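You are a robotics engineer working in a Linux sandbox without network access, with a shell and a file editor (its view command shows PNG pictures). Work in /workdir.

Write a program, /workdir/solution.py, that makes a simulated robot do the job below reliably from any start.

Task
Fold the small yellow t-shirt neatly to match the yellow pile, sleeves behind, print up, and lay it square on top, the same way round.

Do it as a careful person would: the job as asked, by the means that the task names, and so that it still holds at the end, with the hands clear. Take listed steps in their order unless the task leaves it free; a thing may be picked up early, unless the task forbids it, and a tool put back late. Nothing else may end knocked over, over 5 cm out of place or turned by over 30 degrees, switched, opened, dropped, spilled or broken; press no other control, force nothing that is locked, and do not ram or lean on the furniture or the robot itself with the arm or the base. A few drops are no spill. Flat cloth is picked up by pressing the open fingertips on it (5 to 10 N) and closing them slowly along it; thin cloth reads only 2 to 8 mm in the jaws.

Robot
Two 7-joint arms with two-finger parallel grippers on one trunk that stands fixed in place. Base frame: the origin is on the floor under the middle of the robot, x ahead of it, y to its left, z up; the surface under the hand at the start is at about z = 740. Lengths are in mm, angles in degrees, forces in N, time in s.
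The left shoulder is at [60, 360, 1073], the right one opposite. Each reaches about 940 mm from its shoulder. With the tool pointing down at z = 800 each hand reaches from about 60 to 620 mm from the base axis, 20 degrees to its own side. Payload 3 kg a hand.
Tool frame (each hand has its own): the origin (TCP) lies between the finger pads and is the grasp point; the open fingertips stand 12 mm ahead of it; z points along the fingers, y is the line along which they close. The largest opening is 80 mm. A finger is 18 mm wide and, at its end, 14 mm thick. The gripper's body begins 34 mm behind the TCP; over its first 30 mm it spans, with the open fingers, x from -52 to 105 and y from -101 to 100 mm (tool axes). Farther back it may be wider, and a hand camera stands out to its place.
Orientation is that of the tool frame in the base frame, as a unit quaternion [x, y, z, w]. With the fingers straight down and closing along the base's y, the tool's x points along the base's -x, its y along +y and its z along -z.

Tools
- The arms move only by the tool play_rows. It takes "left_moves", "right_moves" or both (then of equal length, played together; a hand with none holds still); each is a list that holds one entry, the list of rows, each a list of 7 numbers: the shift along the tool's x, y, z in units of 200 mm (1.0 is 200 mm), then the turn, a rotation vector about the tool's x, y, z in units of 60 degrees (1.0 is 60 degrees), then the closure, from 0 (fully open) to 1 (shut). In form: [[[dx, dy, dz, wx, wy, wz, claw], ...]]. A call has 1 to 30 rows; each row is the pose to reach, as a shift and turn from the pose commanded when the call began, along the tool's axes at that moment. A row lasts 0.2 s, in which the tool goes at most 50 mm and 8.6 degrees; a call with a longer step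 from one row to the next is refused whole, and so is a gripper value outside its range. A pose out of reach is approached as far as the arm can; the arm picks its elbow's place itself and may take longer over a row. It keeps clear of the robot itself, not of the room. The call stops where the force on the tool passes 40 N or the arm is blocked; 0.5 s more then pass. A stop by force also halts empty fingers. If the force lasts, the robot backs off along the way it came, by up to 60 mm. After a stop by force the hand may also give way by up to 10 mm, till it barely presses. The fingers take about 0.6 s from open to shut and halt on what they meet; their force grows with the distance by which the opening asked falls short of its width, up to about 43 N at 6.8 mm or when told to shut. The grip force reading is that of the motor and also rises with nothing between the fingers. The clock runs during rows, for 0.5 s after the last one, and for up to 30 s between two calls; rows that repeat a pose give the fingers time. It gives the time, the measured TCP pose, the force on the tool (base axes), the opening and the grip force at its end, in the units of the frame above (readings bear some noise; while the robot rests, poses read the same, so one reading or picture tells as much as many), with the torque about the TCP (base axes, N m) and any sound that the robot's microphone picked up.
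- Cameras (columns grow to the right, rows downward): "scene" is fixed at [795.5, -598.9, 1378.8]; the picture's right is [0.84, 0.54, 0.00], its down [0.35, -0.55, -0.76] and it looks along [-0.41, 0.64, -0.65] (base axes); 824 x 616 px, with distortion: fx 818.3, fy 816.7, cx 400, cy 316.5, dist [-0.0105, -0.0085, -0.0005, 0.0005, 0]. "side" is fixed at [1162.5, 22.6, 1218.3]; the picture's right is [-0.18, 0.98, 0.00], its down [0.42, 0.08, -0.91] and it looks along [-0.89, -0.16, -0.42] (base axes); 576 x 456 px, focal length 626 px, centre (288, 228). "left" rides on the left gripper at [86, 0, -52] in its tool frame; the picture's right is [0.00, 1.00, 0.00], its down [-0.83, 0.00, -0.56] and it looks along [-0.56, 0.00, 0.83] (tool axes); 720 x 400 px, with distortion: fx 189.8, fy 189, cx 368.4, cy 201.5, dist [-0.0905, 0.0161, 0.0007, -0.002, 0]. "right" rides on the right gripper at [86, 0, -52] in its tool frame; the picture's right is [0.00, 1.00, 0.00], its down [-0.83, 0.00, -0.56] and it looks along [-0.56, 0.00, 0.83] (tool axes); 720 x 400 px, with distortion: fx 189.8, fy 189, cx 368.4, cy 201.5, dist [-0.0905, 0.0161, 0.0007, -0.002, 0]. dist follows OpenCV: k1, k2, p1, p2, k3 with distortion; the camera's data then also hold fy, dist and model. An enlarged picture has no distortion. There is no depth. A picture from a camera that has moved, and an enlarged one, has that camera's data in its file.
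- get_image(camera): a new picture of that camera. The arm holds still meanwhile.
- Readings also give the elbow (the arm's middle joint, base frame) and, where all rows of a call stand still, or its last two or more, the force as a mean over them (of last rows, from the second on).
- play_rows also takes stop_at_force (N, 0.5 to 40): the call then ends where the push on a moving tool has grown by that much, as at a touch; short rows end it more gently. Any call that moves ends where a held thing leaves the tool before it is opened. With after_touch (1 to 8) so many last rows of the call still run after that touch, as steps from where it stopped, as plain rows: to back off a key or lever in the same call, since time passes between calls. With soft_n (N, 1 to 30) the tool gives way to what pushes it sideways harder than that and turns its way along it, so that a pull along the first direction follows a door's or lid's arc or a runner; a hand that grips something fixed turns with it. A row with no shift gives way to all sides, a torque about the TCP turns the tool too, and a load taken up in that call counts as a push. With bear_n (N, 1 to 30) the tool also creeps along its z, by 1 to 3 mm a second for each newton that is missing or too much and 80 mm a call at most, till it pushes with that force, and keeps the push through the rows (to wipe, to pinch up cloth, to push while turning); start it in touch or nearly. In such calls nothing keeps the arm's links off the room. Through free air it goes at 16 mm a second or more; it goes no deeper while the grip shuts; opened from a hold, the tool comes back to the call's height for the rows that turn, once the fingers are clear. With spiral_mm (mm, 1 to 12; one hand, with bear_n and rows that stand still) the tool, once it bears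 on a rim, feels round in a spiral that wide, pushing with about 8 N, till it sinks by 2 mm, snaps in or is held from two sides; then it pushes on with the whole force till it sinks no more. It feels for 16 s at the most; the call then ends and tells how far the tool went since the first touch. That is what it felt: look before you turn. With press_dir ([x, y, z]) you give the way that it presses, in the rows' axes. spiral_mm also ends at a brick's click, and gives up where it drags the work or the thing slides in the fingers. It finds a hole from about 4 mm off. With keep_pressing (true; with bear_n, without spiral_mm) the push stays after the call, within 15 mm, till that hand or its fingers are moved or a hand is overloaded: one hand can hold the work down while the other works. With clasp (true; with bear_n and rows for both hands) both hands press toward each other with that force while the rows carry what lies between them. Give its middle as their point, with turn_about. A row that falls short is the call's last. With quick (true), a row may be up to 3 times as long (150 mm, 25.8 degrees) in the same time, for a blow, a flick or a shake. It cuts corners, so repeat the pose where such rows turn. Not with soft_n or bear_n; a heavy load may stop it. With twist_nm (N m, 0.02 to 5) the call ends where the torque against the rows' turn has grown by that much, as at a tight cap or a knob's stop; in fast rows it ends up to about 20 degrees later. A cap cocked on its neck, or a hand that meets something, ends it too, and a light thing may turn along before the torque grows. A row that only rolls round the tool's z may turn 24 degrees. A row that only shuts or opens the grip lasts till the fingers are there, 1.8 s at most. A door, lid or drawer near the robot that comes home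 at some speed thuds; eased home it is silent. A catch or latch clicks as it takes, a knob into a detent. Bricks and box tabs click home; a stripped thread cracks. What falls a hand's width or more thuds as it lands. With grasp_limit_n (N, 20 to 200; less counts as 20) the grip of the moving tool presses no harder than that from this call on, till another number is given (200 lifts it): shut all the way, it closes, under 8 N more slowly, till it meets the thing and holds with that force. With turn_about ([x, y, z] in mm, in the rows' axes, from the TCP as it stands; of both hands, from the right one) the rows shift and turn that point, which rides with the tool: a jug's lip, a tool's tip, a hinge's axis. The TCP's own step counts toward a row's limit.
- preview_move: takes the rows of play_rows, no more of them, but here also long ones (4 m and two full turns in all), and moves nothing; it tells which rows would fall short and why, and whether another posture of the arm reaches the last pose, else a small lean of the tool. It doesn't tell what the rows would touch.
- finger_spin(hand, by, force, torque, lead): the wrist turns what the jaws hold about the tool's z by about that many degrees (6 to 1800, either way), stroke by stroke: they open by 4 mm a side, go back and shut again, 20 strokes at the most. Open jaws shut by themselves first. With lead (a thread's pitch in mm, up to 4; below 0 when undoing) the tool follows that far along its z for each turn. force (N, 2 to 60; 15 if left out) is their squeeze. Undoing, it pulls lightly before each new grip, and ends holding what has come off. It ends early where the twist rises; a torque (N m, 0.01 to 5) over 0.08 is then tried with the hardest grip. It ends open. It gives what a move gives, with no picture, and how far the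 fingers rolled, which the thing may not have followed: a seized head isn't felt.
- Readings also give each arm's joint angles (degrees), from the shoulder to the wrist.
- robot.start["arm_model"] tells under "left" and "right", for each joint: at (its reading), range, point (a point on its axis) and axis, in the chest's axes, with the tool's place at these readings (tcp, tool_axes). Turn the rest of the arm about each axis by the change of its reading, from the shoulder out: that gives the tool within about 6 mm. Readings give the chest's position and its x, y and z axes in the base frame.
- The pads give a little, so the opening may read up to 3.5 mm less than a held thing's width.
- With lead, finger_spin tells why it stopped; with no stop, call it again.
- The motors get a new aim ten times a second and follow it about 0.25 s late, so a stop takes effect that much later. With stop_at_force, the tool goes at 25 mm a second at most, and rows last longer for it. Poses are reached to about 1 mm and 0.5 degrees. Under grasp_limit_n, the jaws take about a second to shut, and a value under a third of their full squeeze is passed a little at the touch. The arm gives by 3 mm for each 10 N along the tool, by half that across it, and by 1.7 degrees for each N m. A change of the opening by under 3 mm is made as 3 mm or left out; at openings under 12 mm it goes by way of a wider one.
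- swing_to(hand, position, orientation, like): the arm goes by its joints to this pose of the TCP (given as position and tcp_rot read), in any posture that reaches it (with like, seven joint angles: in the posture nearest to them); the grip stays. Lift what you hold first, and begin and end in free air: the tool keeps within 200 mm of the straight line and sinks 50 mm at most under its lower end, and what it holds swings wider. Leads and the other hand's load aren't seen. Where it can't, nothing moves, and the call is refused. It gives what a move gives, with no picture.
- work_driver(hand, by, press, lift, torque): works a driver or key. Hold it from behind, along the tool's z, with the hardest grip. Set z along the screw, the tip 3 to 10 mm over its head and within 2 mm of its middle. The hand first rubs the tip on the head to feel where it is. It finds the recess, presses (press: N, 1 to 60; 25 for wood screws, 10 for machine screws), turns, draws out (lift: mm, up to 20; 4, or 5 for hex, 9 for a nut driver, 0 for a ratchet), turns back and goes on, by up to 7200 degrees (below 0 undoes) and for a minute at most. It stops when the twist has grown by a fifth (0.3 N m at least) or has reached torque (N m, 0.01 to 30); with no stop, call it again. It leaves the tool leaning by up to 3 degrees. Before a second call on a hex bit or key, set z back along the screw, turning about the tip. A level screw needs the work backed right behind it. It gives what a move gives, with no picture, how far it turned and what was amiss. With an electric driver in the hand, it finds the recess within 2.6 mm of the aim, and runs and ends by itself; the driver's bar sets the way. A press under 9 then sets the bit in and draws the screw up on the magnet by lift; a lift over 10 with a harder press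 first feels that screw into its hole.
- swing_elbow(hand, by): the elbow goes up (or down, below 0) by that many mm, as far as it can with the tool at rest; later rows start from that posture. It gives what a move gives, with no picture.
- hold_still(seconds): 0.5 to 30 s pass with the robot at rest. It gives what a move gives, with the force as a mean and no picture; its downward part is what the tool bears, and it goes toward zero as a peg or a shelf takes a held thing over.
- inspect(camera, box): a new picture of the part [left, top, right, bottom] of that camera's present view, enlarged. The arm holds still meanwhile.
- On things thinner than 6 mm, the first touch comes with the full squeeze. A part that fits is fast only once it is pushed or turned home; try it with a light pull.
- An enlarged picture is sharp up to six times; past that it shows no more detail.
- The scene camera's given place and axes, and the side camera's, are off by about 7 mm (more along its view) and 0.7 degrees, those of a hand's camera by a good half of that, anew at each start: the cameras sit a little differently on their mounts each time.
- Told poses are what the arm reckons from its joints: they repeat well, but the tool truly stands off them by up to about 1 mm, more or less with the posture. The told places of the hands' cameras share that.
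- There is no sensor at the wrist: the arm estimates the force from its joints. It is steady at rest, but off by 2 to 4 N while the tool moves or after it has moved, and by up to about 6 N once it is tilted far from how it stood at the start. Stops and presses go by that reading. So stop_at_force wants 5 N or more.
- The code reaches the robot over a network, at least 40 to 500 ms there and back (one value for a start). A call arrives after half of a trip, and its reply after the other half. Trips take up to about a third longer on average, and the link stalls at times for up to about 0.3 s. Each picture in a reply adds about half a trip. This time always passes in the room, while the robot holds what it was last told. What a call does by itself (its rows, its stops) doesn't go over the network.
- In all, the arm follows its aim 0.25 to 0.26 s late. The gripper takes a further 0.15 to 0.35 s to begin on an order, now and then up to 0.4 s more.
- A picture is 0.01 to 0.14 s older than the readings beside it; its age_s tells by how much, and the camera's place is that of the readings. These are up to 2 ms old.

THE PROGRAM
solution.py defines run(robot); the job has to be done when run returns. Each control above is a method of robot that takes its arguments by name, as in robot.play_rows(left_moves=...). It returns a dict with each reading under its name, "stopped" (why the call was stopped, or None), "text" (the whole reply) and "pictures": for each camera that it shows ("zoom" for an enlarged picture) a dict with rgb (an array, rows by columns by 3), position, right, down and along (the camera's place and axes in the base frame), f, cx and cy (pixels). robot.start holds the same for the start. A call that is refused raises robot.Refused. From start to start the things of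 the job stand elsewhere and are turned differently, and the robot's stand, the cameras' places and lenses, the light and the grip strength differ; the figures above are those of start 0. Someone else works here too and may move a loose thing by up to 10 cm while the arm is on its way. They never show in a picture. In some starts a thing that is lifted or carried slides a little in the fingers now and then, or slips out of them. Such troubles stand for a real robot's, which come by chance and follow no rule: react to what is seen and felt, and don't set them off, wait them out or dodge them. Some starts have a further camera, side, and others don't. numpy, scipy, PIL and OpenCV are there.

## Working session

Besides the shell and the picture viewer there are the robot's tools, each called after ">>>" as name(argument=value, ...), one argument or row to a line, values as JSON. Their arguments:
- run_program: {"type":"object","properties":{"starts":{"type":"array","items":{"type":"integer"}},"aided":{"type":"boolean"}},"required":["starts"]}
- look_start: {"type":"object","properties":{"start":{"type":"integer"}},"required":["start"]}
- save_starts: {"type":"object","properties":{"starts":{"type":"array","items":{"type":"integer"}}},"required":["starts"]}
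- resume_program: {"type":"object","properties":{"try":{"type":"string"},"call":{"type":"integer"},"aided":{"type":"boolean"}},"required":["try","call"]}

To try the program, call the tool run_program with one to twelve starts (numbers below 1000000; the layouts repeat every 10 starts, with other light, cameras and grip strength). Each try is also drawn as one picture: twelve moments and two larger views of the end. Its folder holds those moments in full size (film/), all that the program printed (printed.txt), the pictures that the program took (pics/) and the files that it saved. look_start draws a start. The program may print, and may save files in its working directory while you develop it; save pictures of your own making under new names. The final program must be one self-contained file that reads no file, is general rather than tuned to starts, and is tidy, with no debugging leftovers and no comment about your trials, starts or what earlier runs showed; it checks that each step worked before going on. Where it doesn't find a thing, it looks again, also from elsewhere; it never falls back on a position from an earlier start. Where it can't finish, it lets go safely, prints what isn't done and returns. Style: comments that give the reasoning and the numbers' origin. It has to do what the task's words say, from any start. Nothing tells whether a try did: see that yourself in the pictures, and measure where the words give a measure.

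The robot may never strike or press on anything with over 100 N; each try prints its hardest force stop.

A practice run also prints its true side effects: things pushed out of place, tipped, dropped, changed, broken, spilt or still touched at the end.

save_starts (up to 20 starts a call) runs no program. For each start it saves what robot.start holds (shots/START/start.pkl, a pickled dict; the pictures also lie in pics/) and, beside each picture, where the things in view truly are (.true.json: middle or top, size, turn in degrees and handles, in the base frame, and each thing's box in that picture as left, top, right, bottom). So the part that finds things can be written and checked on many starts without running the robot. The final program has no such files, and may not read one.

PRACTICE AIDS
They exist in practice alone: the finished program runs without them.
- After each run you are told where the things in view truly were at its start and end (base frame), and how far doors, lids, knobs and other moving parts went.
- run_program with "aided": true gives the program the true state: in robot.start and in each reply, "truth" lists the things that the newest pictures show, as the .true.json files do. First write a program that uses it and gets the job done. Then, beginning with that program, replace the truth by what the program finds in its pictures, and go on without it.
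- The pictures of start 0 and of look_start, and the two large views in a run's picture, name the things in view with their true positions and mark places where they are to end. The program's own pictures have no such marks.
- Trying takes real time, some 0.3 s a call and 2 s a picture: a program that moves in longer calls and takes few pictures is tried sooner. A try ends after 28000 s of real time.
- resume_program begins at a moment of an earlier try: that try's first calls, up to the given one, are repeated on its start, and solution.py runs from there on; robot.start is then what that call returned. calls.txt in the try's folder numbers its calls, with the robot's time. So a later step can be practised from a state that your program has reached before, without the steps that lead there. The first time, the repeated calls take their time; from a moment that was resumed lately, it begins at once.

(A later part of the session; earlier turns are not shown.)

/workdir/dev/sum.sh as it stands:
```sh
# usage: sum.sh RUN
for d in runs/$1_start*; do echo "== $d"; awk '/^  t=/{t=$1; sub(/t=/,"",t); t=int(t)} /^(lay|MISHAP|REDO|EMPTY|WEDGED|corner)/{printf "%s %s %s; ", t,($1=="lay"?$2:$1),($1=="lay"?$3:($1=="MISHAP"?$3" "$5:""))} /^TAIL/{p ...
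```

```bash
cd /workdir; sed -n 1130,1644p dev/main.py
```

```text
    def snap(self, hand, target, half, height=4):
        picture = self.arms.picture(hand, target + half * cis(np.arange(0, 360, 30)), height)
        top = Top(picture, target, half + 60, height, 1.5 if half > 200 else 1)
        if self.arms.truth: [top.mark(complex(*c[:2]), col) for c, col in zip(self.arms.truth['own_corners'] + [self.arms.truth['neck']], [(255, 0, 0)] * 2 + [(0, 0, 255)] * 2 + [(0, 255, 0)])]  #D
        return top

    def look(self, target, half, camera_height, height=4, hand=None):
        """Look with the nearer hand, while the other one keeps out of the picture."""
        hand = hand or min(HANDS, key=lambda h: abs(target - SHOULDER[h]))
        self.arms.move(**self.arms.approach({OTHER[hand]: parked(OTHER[hand]), hand: viewing(hand, target, camera_height)}))
        return self.snap(hand, target, half, height)

    def to_pile(self, top):
        """Distance from the part of a view that the pile covers, from its foot to its top."""
        foot = self.room.pile(FOLDED)
        scale = (top.camera_height - top.height) / (top.camera_height - self.room.pile_height)
        return top.outside(top.filled(convex_hull(np.append(foot, top.camera + scale * (foot - top.camera)))))

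    def pile_has_moved(self, top):
        """Whether a good part of its top, beside the print, is no longer yellow cloth."""
        rise = (self.room.pile_height - 5 - top.height) / (top.camera_height - top.height)
        local = self.room.pile.local(top.places + rise * (top.camera - top.places))
        plain = (np.abs(local.real) < PILE_LENGTH / 2 - 15) & (np.abs(local.imag) < PILE_WIDTH / 2 - 12)
        plain &= ((np.abs(local.imag) > 64) | (local.real < -45)) & top.seen
        self._miss = (plain & ~ndimage.binary_fill_holes(top.yellow)).sum() * top.mm ** 2  #D
        return (plain & ~ndimage.binary_fill_holes(top.yellow)).sum() * top.mm ** 2 > 2200

    def shirt_in(self, top):
        # A hand that holds the shirt may hide the pile, and right after a survey there is no news.
        if self.room.last_plan and not self.arms.holding and self.pile_has_moved(top):
            save('moved', top.draw)  #D
            raise Mishap('the pile has been moved')
        # The pile's lower shirts stick out by up to 25, so that near it only what joins the shirt counts.
        to_pile = self.to_pile(top)
        core = top.cloth(without=to_pile < 25)
        if core is None:
            save('lost', top.draw)  #D
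            raise Lost('the shirt is not where it was expected')
        cloth = top.cloth(without=(to_pile < 4) | (top.outside(core) > 22))
        self.shirt = top.places[cloth].mean()
        return cloth

    def find_pile(self, near, height):
        """Look straight down on the pile; its top shirt is widest halfway up its thickness.

        Where the shirt lies on it or against it, the pile is taken to be where it was last seen.
        """
        sighting = folded_shirt(self.look(near, 190, 400, height - LAYER / 2))
        if sighting.frame: log('pile', sighting.frame.origin, deg(sighting.frame.axis), sighting.miss, height); sighting.top.poly(sighting.frame(FOLDED)); save('pile', sighting.top.draw)  #D
        if sighting.miss < 9:
            return sighting.frame
        if not self.room:
            raise Mishap('the pile is not to be seen')
        return self.room.pile

    def update_pile(self):
        self.room.put_pile(self.find_pile(self.room.pile.origin, self.room.pile_height))

    def survey(self, shift):
        """Map the table from both hands' cameras, and find the pile and the shirt."""
        arms, room, pictures = self.arms, self.room, []
        for target in (480, 760):
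            arms.move(**arms.approach({hand: viewing(hand, target + shift + 250j * SIDE[hand], 520)
                                       for hand in arms.inner_first()}))
            pictures += [self.robot.get_image(camera=hand)['pictures'][hand] for hand in HANDS]
        sightings = [folded_shirt(Top(p, 550, 600, 2 * LAYER, 2.5)) for p in pictures]
        log('survey', np.array([s.miss for s in sightings]))  #D
        sightings = sorted((s for s in sightings if s.miss < 14), key=lambda s: s.miss)
        if sightings:
            height = room.pile_height if room else pile_height(sightings)
            pile = self.find_pile(sightings[0].frame.origin, height)
        elif room:
            pile, height, self.pile_covered = room.pile, room.pile_height, True
        else:
            raise Mishap('the pile is not to be seen')
        self.room = Room([Top(p, 650 + 150j, 850, 0, 5) for p in pictures], pile, height, room)
        m = self.room.map; m.draw[self.room.to_things < 0] = (255, 0, 0); m.draw[abs(self.room.to_edge) < 6] = (0, 255, 0); m.poly(pile(FOLDED)); save('room', m.draw)  #D
        found = []
        for top in (Top(p, 600, 700, 30, 4) for p in pictures):
            cloth = top.cloth(without=(self.to_pile(top) < 25) | (self.room.map.read(self.room.to_edge, top.places) < -100))
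            if cloth is not None:
                found.append(top.places[cloth].mean())
        self.shirt = complex(np.median(np.real(found)), np.median(np.imag(found))) if found else pile.origin

    # -- handling

    def stance(self, hand, place, closing, slack=0, turn=0, lean=0):
        """Yaw and lean for a pinch that closes within `slack` degrees of a direction.

        Both fingertips must touch, so the hand leans about the closing line only: by 18
        degrees with the camera going down, by 35 with it going up.  `turn` is still to come.
        """
        off, flip, pitch = np.meshgrid(np.linspace(-slack, slack, 9), 180 * np.arange(-2, 4), np.arange(-18, 36))
        yaws = deg(closing) - 90 + flip + off
        leans = -pitch * cis(yaws)
        cost = (6 * np.maximum(overstretch(hand, place, 13, leans), 0) + np.abs(leans - lean) + np.abs(off)
                + 0.15 * np.abs(yaws - self.arms.yaw(hand)) + 9 * np.abs(allowed_yaw(hand, place, yaws) - yaws)
                + np.abs(allowed_yaw(hand, place, yaws + turn) - yaws - turn) + 2 * spin(hand, place, leans)
                + 60 * self.room.pile_cost(place, yaws, leans))
        return place, yaws.flat[cost.argmin()], leans.flat[cost.argmin()]

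    def pair_cost(self, hand, places, closing=None):
        return self.room.pair_cost(places[::SIDE[hand]], closing)

    def pinch_pair(self, hand, places, closing, slack=0):
        """Pinch two places, the first of them with this hand."""
        left, right = places[::SIDE[hand]]
        self.arms.pinch({h: self.stance(h, place, closing, slack, deg(1j / (left - right)), -8 * SIDE[h] * unit(left - right))
                         for h, place in zip(HANDS, (left, right))}, 48)

    def follow(self, plan, stops, span=np.inf):
        """Lift the shirt, lead the hands through stops in the plan's frame and let go.

        They keep within `span`, the length of the cloth between them.
        """
        log('lay', plan.mark[0][0], plan.cost, plan.hand, plan.frame(200), deg(plan.frame.axis), plan.frame.sign, 'start v', plan.stops[0].places[0].imag, 'end', plan.stops[-1].places[0].imag, 'span', span)  #D
        room, frame, order, way = self.room, plan.frame, slice(None, None, SIDE[plan.hand]), []
        for stop in stops + leaving(stops[-1]):
            middle, half = frame(stop.places.mean()), frame.way(stop.places[0] - stop.places.mean())
            line = middle + np.linspace(1, -1, 13) * unit(half) * min(abs(half), span / 2 + 4)
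            to_pile, ends = room.map.read(room.to_pile, line), [0, -1]
            # The pile slides easily: the fingers and the taut cloth between them have to pass above it.
            least = np.interp(min(*to_pile + 25, *to_pile[ends]), [35, 50], [room.pile_height + (60 if np.isinf(span) else 30), 0])
            heights = np.maximum(stop.heights, least)
            # Leaning by 20 degrees, a low hand's body comes lower than the pile's top.
            share = np.interp(to_pile[ends] + 2 * np.maximum(heights - 40, 0), [100, 130], [0.4, 1])
            way.append(stop._replace(places=line[ends][order], heights=heights[order], lean=(share * frame.way(stop.lean))[order]))
        held, first = np.array([self.arms.place(hand) for hand in HANDS]), way[0]
        spread = first.places - first.places.mean()
        over = held.mean() + 0.3 * (self.shirt - held.mean()) + spread * unit(3 * unit((held[0] - held[1]) / spread[0]) + 1)
        self.room.last_plan, self.let_go_at = plan.mark, way[-1].places
        self.arms.carry([Stop(over, 0.6 * first.heights, speed=45)] + way, loose=1)

    def grips_at(self, top, cloth, corners):
        """Places 20 in from these corners of the cloth."""
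        spots = top.places[cloth]
        return self.room.off_pile(np.array([end + 20 * tip(spots, -np.abs(spots - end))[1] for end in corners]))

    # -- opening the shirt out

    def take_heap(self):
        """Take a little cloth from the top of the heap, which stands about 100 high."""
        top = self.look(self.shirt, 220, 420, 60)
        cloth = self.shirt_in(top)
        place = top.places.flat[top.outside(cloth).argmin()]
        top.mark(place); save('heap', top.draw)  #D
        hand = min(HANDS, key=lambda h: abs(place - SHOULDER[h]))
        _, yaw, lean = self.stance(hand, place, 1j * unit(place - SHOULDER[hand]))
        ways = self.arms.approach({OTHER[hand]: parked(OTHER[hand]), hand: to(place, 150, yaw, lean, 56)})
        ways[hand] += [to(height=70), to(gap=0), to(height=95)]
        self.arms.move((48, 48, 25), **ways)
        if self.arms.has_cloth(hand):
            self.arms.holding.add(hand)

    def take_from_pile(self):
        pile = self.room.pile
        hand = min(HANDS, key=lambda h: abs(pile.origin - SHOULDER[h]))
        outward = unit(pile.origin - SHOULDER[hand])
        self.arms.pinch({hand: (pile(-40), deg(outward), 0)}, 60, self.room.pile_height)
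        self.shirt = pile.origin

    def take_corner(self, top, cloth):
        """Take a corner that sticks out and can be pinched; not one that was just held to no avail."""
        spots = top.places[cloth][::5]
        merit = np.abs(spots - spots.mean()) / 25 - sum(6 / (1 + wall(np.abs(spots - z) - 110, 20)) for z in self.let_go_at)
        costs = {hand: self.room.pinch_cost(hand, spots) + self.room.handicap(hand) - merit for hand in HANDS}
        hand = min(HANDS, key=lambda h: costs[h].min())
        end, inward = tip(spots, -costs[hand])
        log('corner', hand, end); top.mark(end, (0, 255, 255), 5); save('corner', top.draw)  #D
        self.take_tip(hand, end, inward)

    def take_tip(self, hand, end, inward):
        place = complex(self.room.off_pile(end + 18 * inward))
        if self.room.pinch_cost(hand, place) > 3 * FEASIBLE:
            raise Mishap('no hand can pinch the shirt where it lies')
        self.arms.pinch({hand: self.stance(hand, place, inward, 60)}, 52)

    def trail(self, hand):
        """Let the shirt hang from one hand, trail it onto the table and give a view of its tail."""
        arms, other = self.arms, OTHER[hand]
        end, way = self.room.plan_trail(hand, self.shirt)
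        # The hand travels 100 farther than it sinks, which draws out a tail that has landed in a bunch.
        start, target = end - 535 * way, end - 335 * way
        # Jaws that close along the way leave the cloth free to lie down on either face.
        yaw = min(deg(way) + np.arange(-270, 271, 180), key=lambda y: abs(y - deg(end - SHOULDER[hand])))
        over = within_reach(hand, arms.place(hand) + 0.6 * (self.shirt - arms.place(hand)))
        if other in arms.holding:
            arms.release(other)
        arms.move(**arms.approach({other: parked(other)}), **{
            hand: [to(), to(arms.place(hand) + 0.3 * (over - arms.place(hand)), max(arms.height(hand), 200)),
                   to(over, 560, (yaw + arms.yaw(hand)) / 2, 0)]})
        arms.move((48, 48, 44), **{hand: [to(start, 525, yaw), to(end - 70 * way, 90), to(end)],
                                   other: [to(), viewing(other, target - 100 * way, 480), viewing(other, target - 50 * way, 480)]})
        return self.snap(other, target, 260)

    def take_ends(self):
        """Hand the shirt on from tail to tail, until the hands hold its longest stretch."""
        arms, room = self.arms, self.room
        for turn in range(5):
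            hand = min(arms.holding, key=room.handicap)
            top = self.trail(hand)
            spots, held = top.places[self.shirt_in(top)], arms.place(hand)
            hindrance = np.minimum(*[room.pinch_cost(h, spots) for h in HANDS])
            end, inward = tip(spots, np.abs(spots - held) - 8 * np.maximum(hindrance - 2 * FEASIBLE, 0))
            length, self.shirt = abs(end - held), (end + held) / 2
            log('TAIL', turn, length); top.mark(end); top.text('%.0f' % length); save('tail', top.draw)  #D
            costs = {h: room.pinch_cost(h, end + 22 * inward) + (h == hand) for h in HANDS}
            # From a sleeve to the far hem corner is 500; the grip and the rise to the hand use up
            # about 50 of that.  Less is put up with in the end, as collar and hem can take turns for ever.
            if (length > (400 if turn < 2 else 330) and costs[OTHER[hand]] < 2 * FEASIBLE and room.shoves < 3
                    and clash_cost((held, end)[::SIDE[hand]], (90, 15)[::SIDE[hand]]) < FEASIBLE):
                self.take_tip(OTHER[hand], end, inward)
                return length
            arms.release(hand)
            if room.shoves > 1:
                self.update_pile()
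            self.take_tip(min(HANDS, key=lambda h: costs[h] + room.handicap(h)), end, inward)
        raise Mishap("the shirt doesn't hang free")

    def lay_by_ends(self, length):
        plan = self.room.plan_ends(length)
        self.room.shoves += self.room.shove(plan.frame, plan.stops) > 2
        self.follow(plan, plan.stops)
        self.shirt, self.laid_by, self.hemward, self.setbacks = plan.frame(200 - 135j), 'ends', plan.frame.way(-1j), 0
        self.unseen_print = [True, False]

    def ends_shown(self, top, cloth):
        """The neck and the hem, where they show.

        A true neck's flaw is under 3, or up to 4.5 if the print is under it.  Many an edge looks
        like a hem, so that must lie where the neck or the last lay says it does.
        """
        bands, spots = top.bands(cloth), top.places[cloth]
        necks = [neck._replace(flaw=neck.flaw - 1.5 * any(abs(band.origin - neck.frame(BAND)) < 22 for band in bands))
                 for neck in top.necks(cloth)]
        necks = sorted((neck for neck in necks if neck.flaw < 3.1), key=lambda neck: neck.flaw)[:1]
        hems = [hem for hem in top.hems(cloth) if hem.flaw < 8.5 and (
            dot(hem.frame.axis, self.hemward) > 0.4 or any(abs(hem.frame.origin - neck.frame.origin) < 50 for neck in necks))]
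        if self.laid_by in ('neck', 'sleeves'):
            # Here the far end is the hem, even where a corner is tucked under.
            ends = np.array([spots[dot(spots, self.hemward * cis(turn)).argmax()] for turn in (42, -42)])
< truncated lines 242-256 >
...by its shoulders or its hem and lay it down; False if neither can be taken.

        The far end comes to lie flat.  The held end does too, unless the shirt is turned over.
        """
        options = []
        for end, edge in self.ends_shown(top, cloth):
            places = self.grips_at(top, cloth, edge.places)
            faces = [True] if top.print_up(edge.frame, cloth) else self.unseen_print[end != 'hem' and self.laid_by == 'ends':]
            for hand, print_up in product(HANDS, faces):
                cost = self.pair_cost(hand, places)
                log('  end', end, np.round(places), 'flaw', edge.flaw, 'cost', cost, hand, 'print up', print_up)  #D
                for turn_over in (not print_up,) if end == 'hem' else (False, True):
                    if cost < 3 * FEASIBLE:
                        plan = self.room.plan_flat(end, hand, turn_over, print_up != turn_over)
                        merit = cost + plan.cost + turn_over / 2 + edge.flaw / 10 + (end == self.laid_by) + 2 * (end != 'hem')
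                        options += [(merit, end, hand, places, edge, plan, print_up != turn_over)] * (plan.cost < 4 * FEASIBLE)
        if not options:
            return False
        _, end, hand, places, edge, plan, print_up = min(options, key=lambda option: option[0])
        [top.mark(z, (255, 255, 255), 5) for z in places]; top.text('%.1f %s%s' % (edge.flaw, 'UP' if top.print_up(edge.frame, cloth) else 'DOWN', ' turn' * (plan.frame.sign < 0)), 2); save(end, top.draw)  #D
        self.pinch_pair(hand, places, edge.frame.axis, 30)
        self.follow(plan, plan.stops, abs(places[0] - places[1]))
        self.shirt, self.laid_by, self.hemward = plan.frame(200 - 170j), end, plan.frame.way(1j if end == 'hem' else -1j)
        self.unseen_print = [print_up and (end == 'sleeves' or plan.stops[-1].places[0].imag < 0)]
        return True

    # -- folding

    def drape(self, creases, errors=0):
        """Take the shirt by the best of these creases and drape it; False if none is within reach.

        `errors` tell how far out the crease lies.  The strip's frame has v toward that crease.
        """
        options = []
        for crease, hand in product(creases, HANDS):
            cost = self.pair_cost(hand, crease.places, crease.frame.way(1j))
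            if cost < 2 * FEASIBLE:
                plan = self.room.plan_drape(hand, -crease.frame.sign)
                log('  page', hand, crease.frame.sign, crease.flaw, cost, plan.cost)  #D
                options += [(cost + plan.cost + 8 * crease.flaw, crease, plan)] * (plan.cost < 3.5 * FEASIBLE)
        if not options:
            return False
        _, crease, plan = min(options, key=lambda option: option[0])
        self.pinch_pair(plan.hand, crease.places, crease.frame.way(1j))
        self.strip = None
        # Half of this crease's error goes into the width, and half into the print's being off the middle.
        self.follow(plan, draping(WIDTHS + errors / 2), abs(crease.places[0] - crease.places[1]))
        self.strip = Frame(plan.frame(STRIP_LINE), plan.frame.axis, crease.frame.sign)
        self.shirt, self.laid_by, self.hemward, self.setbacks, self.unseen_print = self.strip(200), None, 0, 0, [False]
        return True

    def measure_strip(self):
        """The strip's frame (by its print), its two edges at some u, where to take it, and its flaw."""
        planned = self.strip
        top = self.look(planned(200), 250, 430, 10)
        cloth = self.shirt_in(top)
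        spots, bands = top.places[cloth], top.bands(cloth)
        if not bands:
            save('strip', top.draw)  #D
            raise Lost('the print is not up')
        # An end that hangs over the table's edge can't be measured.
        us = np.arange(35, 370, 5)
        us = us[(self.room.map.read(self.room.to_edge, planned(us[:, None] + [76j, -76j])).min(1) > 15) | (abs(us - WAIST) < 80)]
        local, first, last = planned.local(spots), us.min(), us.max()
        us = np.clip(np.arange(60, 340, 20), first, last)
        axis = unit(planned.way(1 + 1j * np.polyfit(us, [edges(local, u).mean() for u in us], 1)[0]))
        frame = Frame(bands[0].origin - BAND * axis, axis, planned.sign)
        local, us = frame.local(spots), np.clip([35, 80, 130, WAIST, 290, 365], first, last)
        sides = us[:, None] + 1j * np.array([edges(local, u) for u in us])
        slant = planned.sign * deg((bands[0].axis / axis) ** 2) / 2
        # It is held along the lettering, so that a sheared strip hangs square, and 18 in from its edges.
        across = sides[3].imag + [18, -18]
        waist = frame(WAIST + 1j * across.mean() + 1j * (across - across.mean()) * cis(slant))[::int(frame.sign)]
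        errors, length = np.abs(sides.imag) - [FREE_EDGE, HELD_EDGE], np.percentile(local.real, 99.9)
        excess = errors.sum(1)
        # The collar half shows on the pile, so that its flaws count more.
        flaws = (np.abs(errors[:3].mean(0)).max() / 13, np.abs(excess[:4] - 2).max() / 15, excess.max() / 24, abs(slant) / 9,
                 (length - HEM_CORNER.real) / 40, np.interp(self.room.waist_cost(waist) / FEASIBLE, [0, 1.5, 6], [0, 1, 1.4]))
        ends = np.percentile(local.real, [0.1, 99.9])  #D
        log('STRIP', planned.local(frame.origin), deg(axis / planned.axis), 'slant', slant, 'ends', ends, 'sides', sides.imag.T.round().tolist(), 'excess', excess.round(), 'flaws', np.array(flaws)); top.poly(frame(mirrored([-13 + 76j, 402 + 74j]))); top.text(str(excess.round())); save('strip', top.draw)  #D
        return frame, sides, waist, max(flaws)

    def perfect_strip(self):
        """While the strip is faulty or can't be taken where it lies, keep its better crease and
        make the other anew.  Gives the places at which to take it.
        """
        frame, sides, waist, flaw = self.measure_strip()
        for lenience in (1, 1.15):
            if flaw < lenience and self.setbacks < 2:
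                break
            distances = np.abs(sides.imag)
            for side in np.abs(distances - HELD_EDGE).mean(0).argsort():
                turned = Frame(frame.origin, frame.axis, frame.sign * (1 if side else -1))
                errors = np.interp(CREASES.real, sides.real[:, 0], distances[:, side]) - HELD_EDGE
                log('REDO', side, errors)  #D
                if abs(errors[0]) < 16 and self.drape([Edge(turned(CREASES + 1j * (errors - 2)), turned, 0)], errors):
                    frame, sides, waist, flaw = self.measure_strip()
                    break
        if flaw > 1.35 or self.setbacks > 1:
            raise Lost("the sides don't fold evenly")
        return waist

    def stack(self, held):
        """Take the strip across its middle and trail it onto the pile, hem half under."""
        arms, pile, floor = self.arms, self.room.pile, self.room.pile_height
        leftward, middle = unit(held[0] - held[1]), held.mean()
        apart = np.array([1, -1]) * abs(held[0] - middle)
        log('waist cost', float(self.room.waist_cost(held)))  #D
        arms.pinch({hand: (place, deg(leftward / 1j) - 90 * SIDE[hand], lean)
                    for hand, place, lean in zip(HANDS, held, self.room.waist_leans(held))}, 50, 2, close=True)
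        final = -1j * pile.axis

        def stop(u, height, gap=0, speed=22):
            return Stop(pile(u) + apart * final, floor + height, 0, gap, speed)

        turned = middle + apart * leftward * (final / leftward) ** 0.25
        self.strip, self.pile_covered = None, True
        arms.carry([Stop(held, 110, speed=35), Stop(turned, floor + 255, speed=35), stop(-125, 262, speed=35)], APART + 6, loose=2)
        self.film()  #D
        # The ends touch down at the collar's edge, and the hands sink as fast as they travel to the fold's.
        arms.carry([stop(-132, 241), stop(-112, 209), stop(0, 103), stop(86, 38), stop(86, 32), stop(86, 32, 45)], APART + 6)
        self.shirt, self.stacked = pile.origin, True
        arms.carry([stop(106, 32, 45), stop(106, 150, 45, 30)._replace(lean=off_trunk(pile.origin))], APART + 6)

    def pat(self, sides):
        """Push the shoulders, which spread while they hang, in from both sides until they are flush."""
        arms, pile = self.arms, self.room.pile
        # The fingertips stand 14 below the TCP and 13 farther in; they pass just above the pile.
        height, outside = self.room.pile_height + 15, np.maximum(np.abs(sides) + 28, 125)

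        def ways(*points):
            return {hand: [to(pile(-55 - 1j * SIDE[hand] * np.full(2, v)[k]), level, deg(-pile.axis) - 90 * SIDE[hand],
                              1j * SIDE[hand] * pile.axis * APART, 36) for v, level in points]
                    for k, hand in enumerate(HANDS)}
        arms.move(**arms.close_in({hand: way[0] for hand, way in ways((outside, 150)).items()}))
        arms.move((25, 8, 14, 40), **ways((outside, height), (PILE_WIDTH / 2 + 5, height), (outside, height), (outside, 150)))

    def film(self):  #D
        for cam in ('scene', 'side'):  #D
            if cam in self.robot.start.get('pictures', {}): save(cam, self.robot.get_image(camera=cam)['pictures'][cam]['rgb'])  #D

    def check_stack(self):
        """How far the shirt on the pile is from neat (1 is as much as may pass), and where its sides are."""
        pile = self.room.pile
        top = self.look(pile.origin, 190, 420, self.room.pile_height + 15)
        cloth = top.cloth()
        if cloth is None or not top.bands(cloth):
            return np.inf, None
        local, band = pile.local(top.places[cloth]), top.bands(cloth)[0]
        ends, sides = np.percentile(local.real, [0.1, 99.9]), np.percentile(local.imag, [0.1, 99.9])
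        rims = np.array([edges(local, u) for u in np.arange(-70, 71, 20)])
        # The collar is in line with the print's middle.
        slant, middle = deg((band.axis / pile.axis) ** 2) / 2, pile.local(band.origin) - 1j * sides.mean()
        collar = middle - BAND * cis(slant)
        flaws = (np.abs(ends - np.array([-1, 1]) * PILE_LENGTH / 2).max() / 20, np.abs(np.abs(sides) - PILE_WIDTH / 2).max() / 20,
                 abs(np.ptp(ends) - PILE_LENGTH) / 18, abs(np.ptp(sides) - PILE_WIDTH) / 20,
                 np.abs(sides - np.median(rims, axis=0)).max() / 14, abs(middle.imag) / 18, abs(collar.imag) / 22, abs(slant) / 9)
        log('END', ends, sides, 'size', np.ptp(ends).round(), np.ptp(sides).round(), 'band', np.round(pile.local(band.origin)), 'collar', np.round(collar.imag), 'true', self.arms.truth and np.round(pile.local(complex(*self.arms.truth['neck'][:2])).imag - sides.mean()), 'flaws', np.array(flaws), 'top', self.arms.truth and self.arms.truth['top_z']); top.poly(pile(FOLDED)); top.text('%.0fx%.0f %.1f' % (np.ptp(ends), np.ptp(sides), max(flaws))); save('end', top.draw); self.film()  #D
        return max(flaws), sides

    def square_up(self):
        """Whether the shirt lies neatly on the pile, at need after a pat."""
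        flaw, sides = self.check_stack()
        if flaw < 2 and (np.abs(sides).max() > PILE_WIDTH / 2 + 9 or np.ptp(sides) > PILE_WIDTH + 11):
            try:
                self.pat(sides)
            except Mishap as mishap:
                print('The pat broke off:', mishap)
                log('PAT FAILED', mishap)  #D
                self.let_go()
            flaw, _ = self.check_stack()
        return flaw < 1

    # -- the whole

    def go_on(self):
        """Look at the shirt, and take the next step toward a strip."""
        top = self.look(self.shirt, 320, 520)
        try:
            cloth = self.shirt_in(top)
        except Lost:
            if not self.pile_covered or abs(self.shirt - self.room.pile.origin) > 250:
                raise
            return self.take_from_pile()
        # The longer it takes, the less exacting is the choice.
        lenience = 1 + self.arms.reading['t'] / 2000
        creases = [crease for crease in top.creases(cloth, self.to_pile(top), self.room.pile_height)
                   if crease.flaw < lenience]
        if creases: save('crease', top.draw)  #D
        if self.setbacks > 6 or not self.drape(creases):
            self.setbacks += 1
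            if self.setbacks > 2:
                self.room.avoid_last_plan()
            if self.setbacks > 4 or not self.flatten(top, cloth):
                self.take_corner(top, cloth)

    def attempt(self, number):
        arms = self.arms
        if not arms.holding and not self.stacked:
            self.survey((0, 120j, -120j, -100)[number % 4])
            if number == 0:
                self.take_heap()
        while arms.reading['t'] < TIME_LIMIT or self.strip or self.stacked:
            if self.stacked:
                if self.square_up():
                    return True
                self.stacked = False
                if arms.reading['t'] < TIME_LIMIT:
                    self.take_from_pile()
            elif arms.holding:
                self.strip = None
                self.lay_by_ends(self.take_ends())
            elif not self.strip:
                self.go_on()
            else:
                waist = self.perfect_strip()
                self.update_pile()
                self.stack(waist)
        return False

    def let_go(self):
        """Put the shirt down near where it last lay, and take the hands away."""
        arms = self.arms
        for hand in sorted(arms.holding, key=lambda h: -abs(self.shirt - SHOULDER[h])):
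            with suppress(Mishap):
                if len(arms.holding) == 1 and arms.height(hand) > 120:
                    arms.move(**arms.approach({OTHER[hand]: parked(OTHER[hand])}))
                    arms.move(**{hand: [to(self.room.free_place(hand, self.shirt)), to(height=110)]})
            with suppress(Mishap):
                arms.release(hand)
        arms.retreat()

    def recover(self, again, lost=False):
        """After a mishap a hand that still holds the shirt goes on with it, unless that has just failed."""
        self.arms.take_stock()
        self.setbacks += 1
        if lost or self.setbacks > 3 or self.arms.holding:
            self.strip, self.stacked = None, False
        if self.room:
            self.room.avoid_last_plan()
        if again:
            self.let_go()
            self.arms.take_stock()


def run(robot):
    job, done, failed_at = Job(robot), False, -np.inf
    for number in range(30):
        try:
            done = job.attempt(number)
        except SystemExit: return  #D
        except Mishap as mishap:
            print('Starting over:', mishap)
            log('MISHAP', mishap)  #D
            job.recover(job.arms.reading['t'] < failed_at + 20, isinstance(mishap, Lost))
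            failed_at = job.arms.reading['t']
        if done or job.arms.reading['t'] > TIME_LIMIT:
            break
    job.recover(True)
    print('The shirt lies folded on the pile.' if done else 'Not done: the shirt is not folded and on the pile.')
```

```bash
cd /workdir; bash dev/sum.sh 023 | cut -c1-1500; grep -h -B3 -A1 "TEXT" runs/023_start*/log.txt | grep -E "TEXT" | cut -c1-420
```

```text
== runs/023_start300
T230 T463 64 ends 1.38; 103 neck 1.82; 130 drape 0.88; STRIP  [ 0.  1.  2.  5.  4. -3.] flaws [0.2 0.2 0.2 0.9 0.5 0. ]; END [-108.5  117.1] [-98.4  96.2] size 226.0 195.0 band (27+2j) collar 1.0 true None flaws [0.3 0.3 0.2 0.6 0.5 0.2 0.  0.1] top None; END [-108.7  117.3] [-95.4  94.5] size 226.0 190.0 band (27+2j) collar -1.0 true None flaws [0.3 0.2 0.2 0.3 0.3 0.2 0.  0.2] top None; 
== runs/023_start301
T269 T467 69 ends 2.29; 114 neck 2.98; 150 hem 4.01; 180 drape 3.3; STRIP  [-9. -1. -4. -2.  5. 11.] flaws [0.3 0.7 0.5 0.  0.3 0.3]; END [-113.8  107.5] [-90.7  93.4] size 221.0 184.0 band (15+1j) collar 2.0 true None flaws [0.2 0.1 0.  0.1 0.7 0.  0.1 0.1] top None; 
== runs/023_start302
T266 T437 69 ends 1.93; 85 corner ; T403 118 ends 1.79; 134 corner ; T451 167 ends 2.0; 208 neck 3.42; 242 hem 3.98; 279 drape 2.66; STRIP  [ 2.  9. 10. 10.  8.  6.] flaws [0.5 0.6 0.4 0.  0.3 0.2]; END [-110.4  109.5] [-93.1  90.8] size 220.0 184.0 band (22+7j) collar 4.0 true None flaws [0.1 0.1 0.1 0.  0.3 0.4 0.2 0.2] top None; 
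== runs/023_start303
T238 T472 74 ends 11.78; 121 neck 16.85; 151 drape 8.12; STRIP  [  1.  -0.  -1.   3. -22. -22.] flaws [0.5 0.2 0.1 0.5 0.4 0.2]; END [-116.6  102.7] [-89.3  95.3] size 219.0 185.0 band (12-4j) collar -1.0 true None flaws [0.4 0.2 0.1 0.1 0.5 0.4 0.  0.3] top None; 
== runs/023_start304
T239 T463 60 ends 1.98; 98 hem 4.32; 146 neck 7.19; 184 drape 10.5; STRIP  [15. 10.  8. 18.  8.  2.] flaws [1.2 1.1 0.8 0.4 0.3 1. ]; 203 REDO ; 203 REDO ; 203 REDO ; 203 REDO ; 238 MISHAP left fell; 245 MISHAP left fell; END [-126.7  117. ] [-107.3   92.4] size 244.0 200.0 band (16+11j) collar 14.0 true None flaws [0.8 0.8 1.2 0.8 0.6 1.  0.7 0.2] top None; END [-127.3  117. ] [-103.2   91.3] size 244.0 194.0 band (16+11j) collar 12.0 true None flaws [0.8 0.6 1.2 0.6 0.3 0.9 0.5 0.3] top None; T130 T223 T397 361 ends 1.75; 378 corner ; T473 414 ends 1.98; 457 neck 3.42; 488 hem 4.32; 525 drape 3.08; STRIP  [ 1.  5.  3. -2. 13. -5.] flaws [0.4 0.3 0.5 0.  0.5 0.3]; 574 MISHAP left fell; T248 T357 T393 651 ends 1.72; 688 hem 4.24; 730 hem 8.25; 768 drape 3.36; STRIP  [  1.  19.  10. -29. -19. -15.] flaws [1.8 2.1 0.8 1.2 0.7 1.2]; 787 REDO ; 787 REDO ; 787 REDO ; 787 REDO ; 787 MISHAP sides fold; 804 corner ; T387 T389 T369 877 ends 1.76; 892 corner ; T405 924 ends 1.83; 939 corner ; 
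== runs/023_start305
T305 T460 61 ends 1.73; 105 neck 4.84; 137 drape 5.45; STRIP  [ 4.  4.  2.  1. -1. -6.] flaws [0.3 0.1 0.2 0.6 0.5 0.3]; END [-106.1  111. ] [-87.4 105.7] size 217.0 193.0 band (24+15j) collar 3.0 true None flaws [0.2 0.7 0.3 0.5 0.6 0.3 0.1 0.2] top None; END [-106.1  110.8] [-87.1  99.4] size 217.0 186.0 band (24+15j) collar 5.0 true None flaws [0.2 0.4 0.3 0.2 0.3 0.5 0.2 0.2] top None; 
== runs/023_start306
T272 T471 57 ends 8.92; 103 neck 13.27; 134 drape 4.7; STRIP  [-3. 10.  8. -7. -7.  0.] flaws [1.5 0.6 0.4 0.1 0.5 0.4]; 151 REDO ; 151 REDO ; 151 REDO ; 151 REDO ; 151 MISHAP sides fold; 173 corner ; T414 202 ends 8.59; 216 corner ; T477 241 ends 8.91; 275 neck 8.69; 302 hem 10.56; 336 hem 25.75; 372 drape 5.81; STRIP  [ 4.  1. -2. -2.  0.  2.] flaws [0.4 0.3 0.2 0.3 0.6 0.4]; END [-107.7  112.8] [-102.4   83.5] size 221.0 186.0 band (18+1j) collar -1.0 true None flaws [0.2 0.5 0.1 0.1 0.8 0.6 0.  0.6] top None; END [-107.7  113.2] [-99.4  83.6] size 221.0 183.0 band (18+2j) collar -2.0 true None flaws [0.2 0.4 0.1 0.  0.6 0.5 0.1 0.6] top None; 
== runs/023_start307
T242 T420 72 ends 1.14; 123 MISHAP left fell; 179 neck 3.38; 196 corner ; T400 234 ends 1.63; 274 neck 1.52; 307 neck 1.02; 332 drape 0.94; STRIP  [  6.   0.  -3. -10.  -3.   4.] flaws [0.4 0.8 0.2 0.  0.6 0.1]; END [-99.1 119.5] [-83.3 110.9] size 219.0 194.0 band (36+12j) collar 11.0 true None flaws [0.6 1.  0.2 0.6 0.5 0.1 0.5 0.6] top None; END [-99.  119.3] [-83.4 102.4] size 218.0 186.0 band (36+12j) collar 14.0 true None flaws [0.6 0.5 0.2 0.1 0.1 0.1 0.6 0.6] top None; 
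== runs/023_start308
T241 T451 57 ends 1.64; 94 hem 4.46; 142 neck 10.63; 184 hem 11.83; 190 MISHAP left fell; T446 217 ends 1.61; 259 neck 11.94; 292 hem 12.86; 319 drape 6.69; STRIP  [ 1.  3.  0.  5. 11. 10.] flaws [1.1 0.2 0.4 0.2 0.3 0.2]; 337 REDO ; 337 REDO ; 351 drape 6.69; STRIP  [7. 6. 7. 7. 6. 1.] flaws [1.7 0.3 0.3 0.1 0.3 0.3]; 369 REDO ; 369 REDO ; 383 drape 6.69; STRIP  [8. 5. 6. 7. 8. 2.] flaws [2.  0.4 0.3 0.1 0.3 0.3]; 400 MISHAP sides fold; 421 corner ; T351 T452 481 ends 1.64; 521 sleeves 2.69; 537 corner ; T362 T357 T455 619 ends 1.65; 657 neck 11.89; 657 MISHAP arms meet; T411 689 ends 1.53; 706 corner ; T438 739 ends 1.58; 777 hem 4.45; 814 drape 2.27; STRIP  [4. 6. 0. 1. 5. 1.] flaws [0.7 0.2 0.2 0.4 0.4 0.3]; END [-111.1  105.3] [-99.   83.8] size 216.0 183.0 band (19+17j) collar 20.0 true None flaws [0.3 0.4 0.3 0.  0.7 1.4 0.9 0.3] top None; T138 T264 T443 971 ends 1.61; 
== runs/023_start309
T256 T437 66 ends 1.18; 85 corner ; T392 T409 139 ends 1.14; 155 corner ; T447 187 ends 1.2; 230 neck 3.41; 263 hem 3.08; 299 drape 1.09; STRIP  [ 3.  2.  2.  2.  4. 15.] flaws [0.4 0.1 0.6 0.3 0.5 0.1]; END [-100.2  116.6] [-135.3   97.7] size 217.0 233.0 band (31-0j) collar 18.0 true None flaws [0.5 2.2 0.3 2.5 0.8 1.  0.8 0. ] top None; T357 T434 433 ends 1.17; 472 neck 1.75; 506 hem 3.08; 538 drape 1.09; STRIP  [-2.  2. -0. -1.  4. -2.] flaws [0.4 0.2 0.2 0.3 0.4 0.1]; END [-97.7 120.4] [-83.5  97.8] size 218.0 181.0 band (38+5j) collar 2.0 true None flaws [0.7 0.4 0.2 0.1 0.5 0.1 0.1 0.2] top None; 
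== runs/023_start313
T228 T441 58 ends 12.11; 103 neck 16.91; 131 drape 8.28; STRIP  [  6.   6.   7.  17. -14. -14.] flaws [1.4 1.  0.7 0.1 0.3 0.3]; 147 REDO ; 147 REDO ; 157 drape 8.28; STRIP  [ 16.  16.  19.  23. -42. -42.] flaws [2.3 1.4 1.  0.7 0.3 0.5]; 173 REDO ; 173 REDO ; 183 drape 8.28; STRIP  [ 10.  11.   7.   6. -63. -63.] flaws [ 2.   0.6  0.5  0.4 -0.1  0.5]; 200 MISHAP sides fold; 218 corner ; T368 T382 T437 302 ends 12.13; 319 corner ; T386 T417 375 ends 12.14; 415 hem 17.73; 450 drape 11.72; STRIP  [ 3.  3.  4.  0. -0. -5.] flaws [0.4 0.2 0.2 0.7 0.2 0.1]; END [-107.9  101.4] [-107.4  108. ] size 209.0 215.0 band (19+28j) collar 23.0 true None flaws [0.5 0.8 0.7 1.6 0.5 1.5 1.  0.3] top None; END [-107.8  101.7] [-104.1  107.5] size 209.0 212.0 band (19+28j) collar 21.0 true None flaws [0.5 0.8 0.7 1.4 0.7 1.5 1.  0.3] top None; T213 T378 T459 607 ends 11.98; 657 neck 8.39; 698 hem 17.73; 734 drape 11.72; STRIP  [-25. -25.  -2.  -3.  -1.   0.] flaws [3.9 1.8 0.  0.9 0.2 0.4]; 755 REDO ; 755 REDO ; 755 REDO ; 755 REDO ; 755 MISHAP sides fold; 768 corner ; T360 T341 T410 T440 872 ends 12.14; 914 hem 19.53; 931 corner ; T378 T398 T458 1007 ends 11.17; 
== runs/023_start318
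T241 T464 63 ends 1.69; 102 hem 4.45; 148 hem 11.04; 183 drape 2.45; STRIP  [  4.   4.  -0.  -3.  -6. -12.] flaws [0.2 0.3 0.2 0.1 0.1 0.2]; END [-106.4  102.9] [-96.1  90.7] size 209.0 187.0 band (14+8j) collar 20.0 true None flaws [0.4 0.2 0.7 0.2 0.7 0.6 0.9 0.5] top None; 
   TEXT ["left hand out of reach, approached as far as the arm can: row 2 (row 2: the arm would meet the robot's body; short by 14.0 mm and 3.0 degrees)", "left joints allow a turn about the tool's z of: [210.0, -10.0]", "right joints allow a turn about the tool's z of: [220.0, -100.0]"]
   TEXT ["left hand out of reach, approached as far as the arm can: row 1 (row 1: the arm would meet the robot's body; short by 29.0 mm and 0.0 degrees)", "left joints allow a turn about the tool's z of: [210.0, 0.0]", "right joints allow a turn about the tool's z of: [120.0, -250.0]"]
   TEXT ["left hand out of reach, approached as far as the arm can: row 1 (row 1: the arm would meet the robot's body; short by 29.0 mm and 0.0 degrees)", "left joints allow a turn about the tool's z of: [210.0, 0.0]"]
   TEXT ['left hand out of reach, approached as far as the arm can: row 12 (row 12: the arm would meet the other arm; short by 8.0 mm and 0.0 degrees)', "left joints allow a turn about the tool's z of: [100.0, -210.0]", "right joints allow a turn about the tool's z of: [0.0, 0.0]"]
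   TEXT ['right hand out of reach, approached as far as the arm can: row 20 (row 20: the arm would meet the other arm; short by 46.0 mm and 2.0 degrees)', "left joints allow a turn about the tool's z of: [60.0, 0.0]", "right joints allow a turn about the tool's z of: [100.0, -270.0]"]
   TEXT ['left hand out of reach, approached as far as the arm can: row 22 (row 22: the arm would meet the other arm; short by 19.0 mm and 2.0 degrees)', "left joints allow a turn about the tool's z of: [310.0, -20.0]", "right joints allow a turn about the tool's z of: [10.0, -70.0]"]
```

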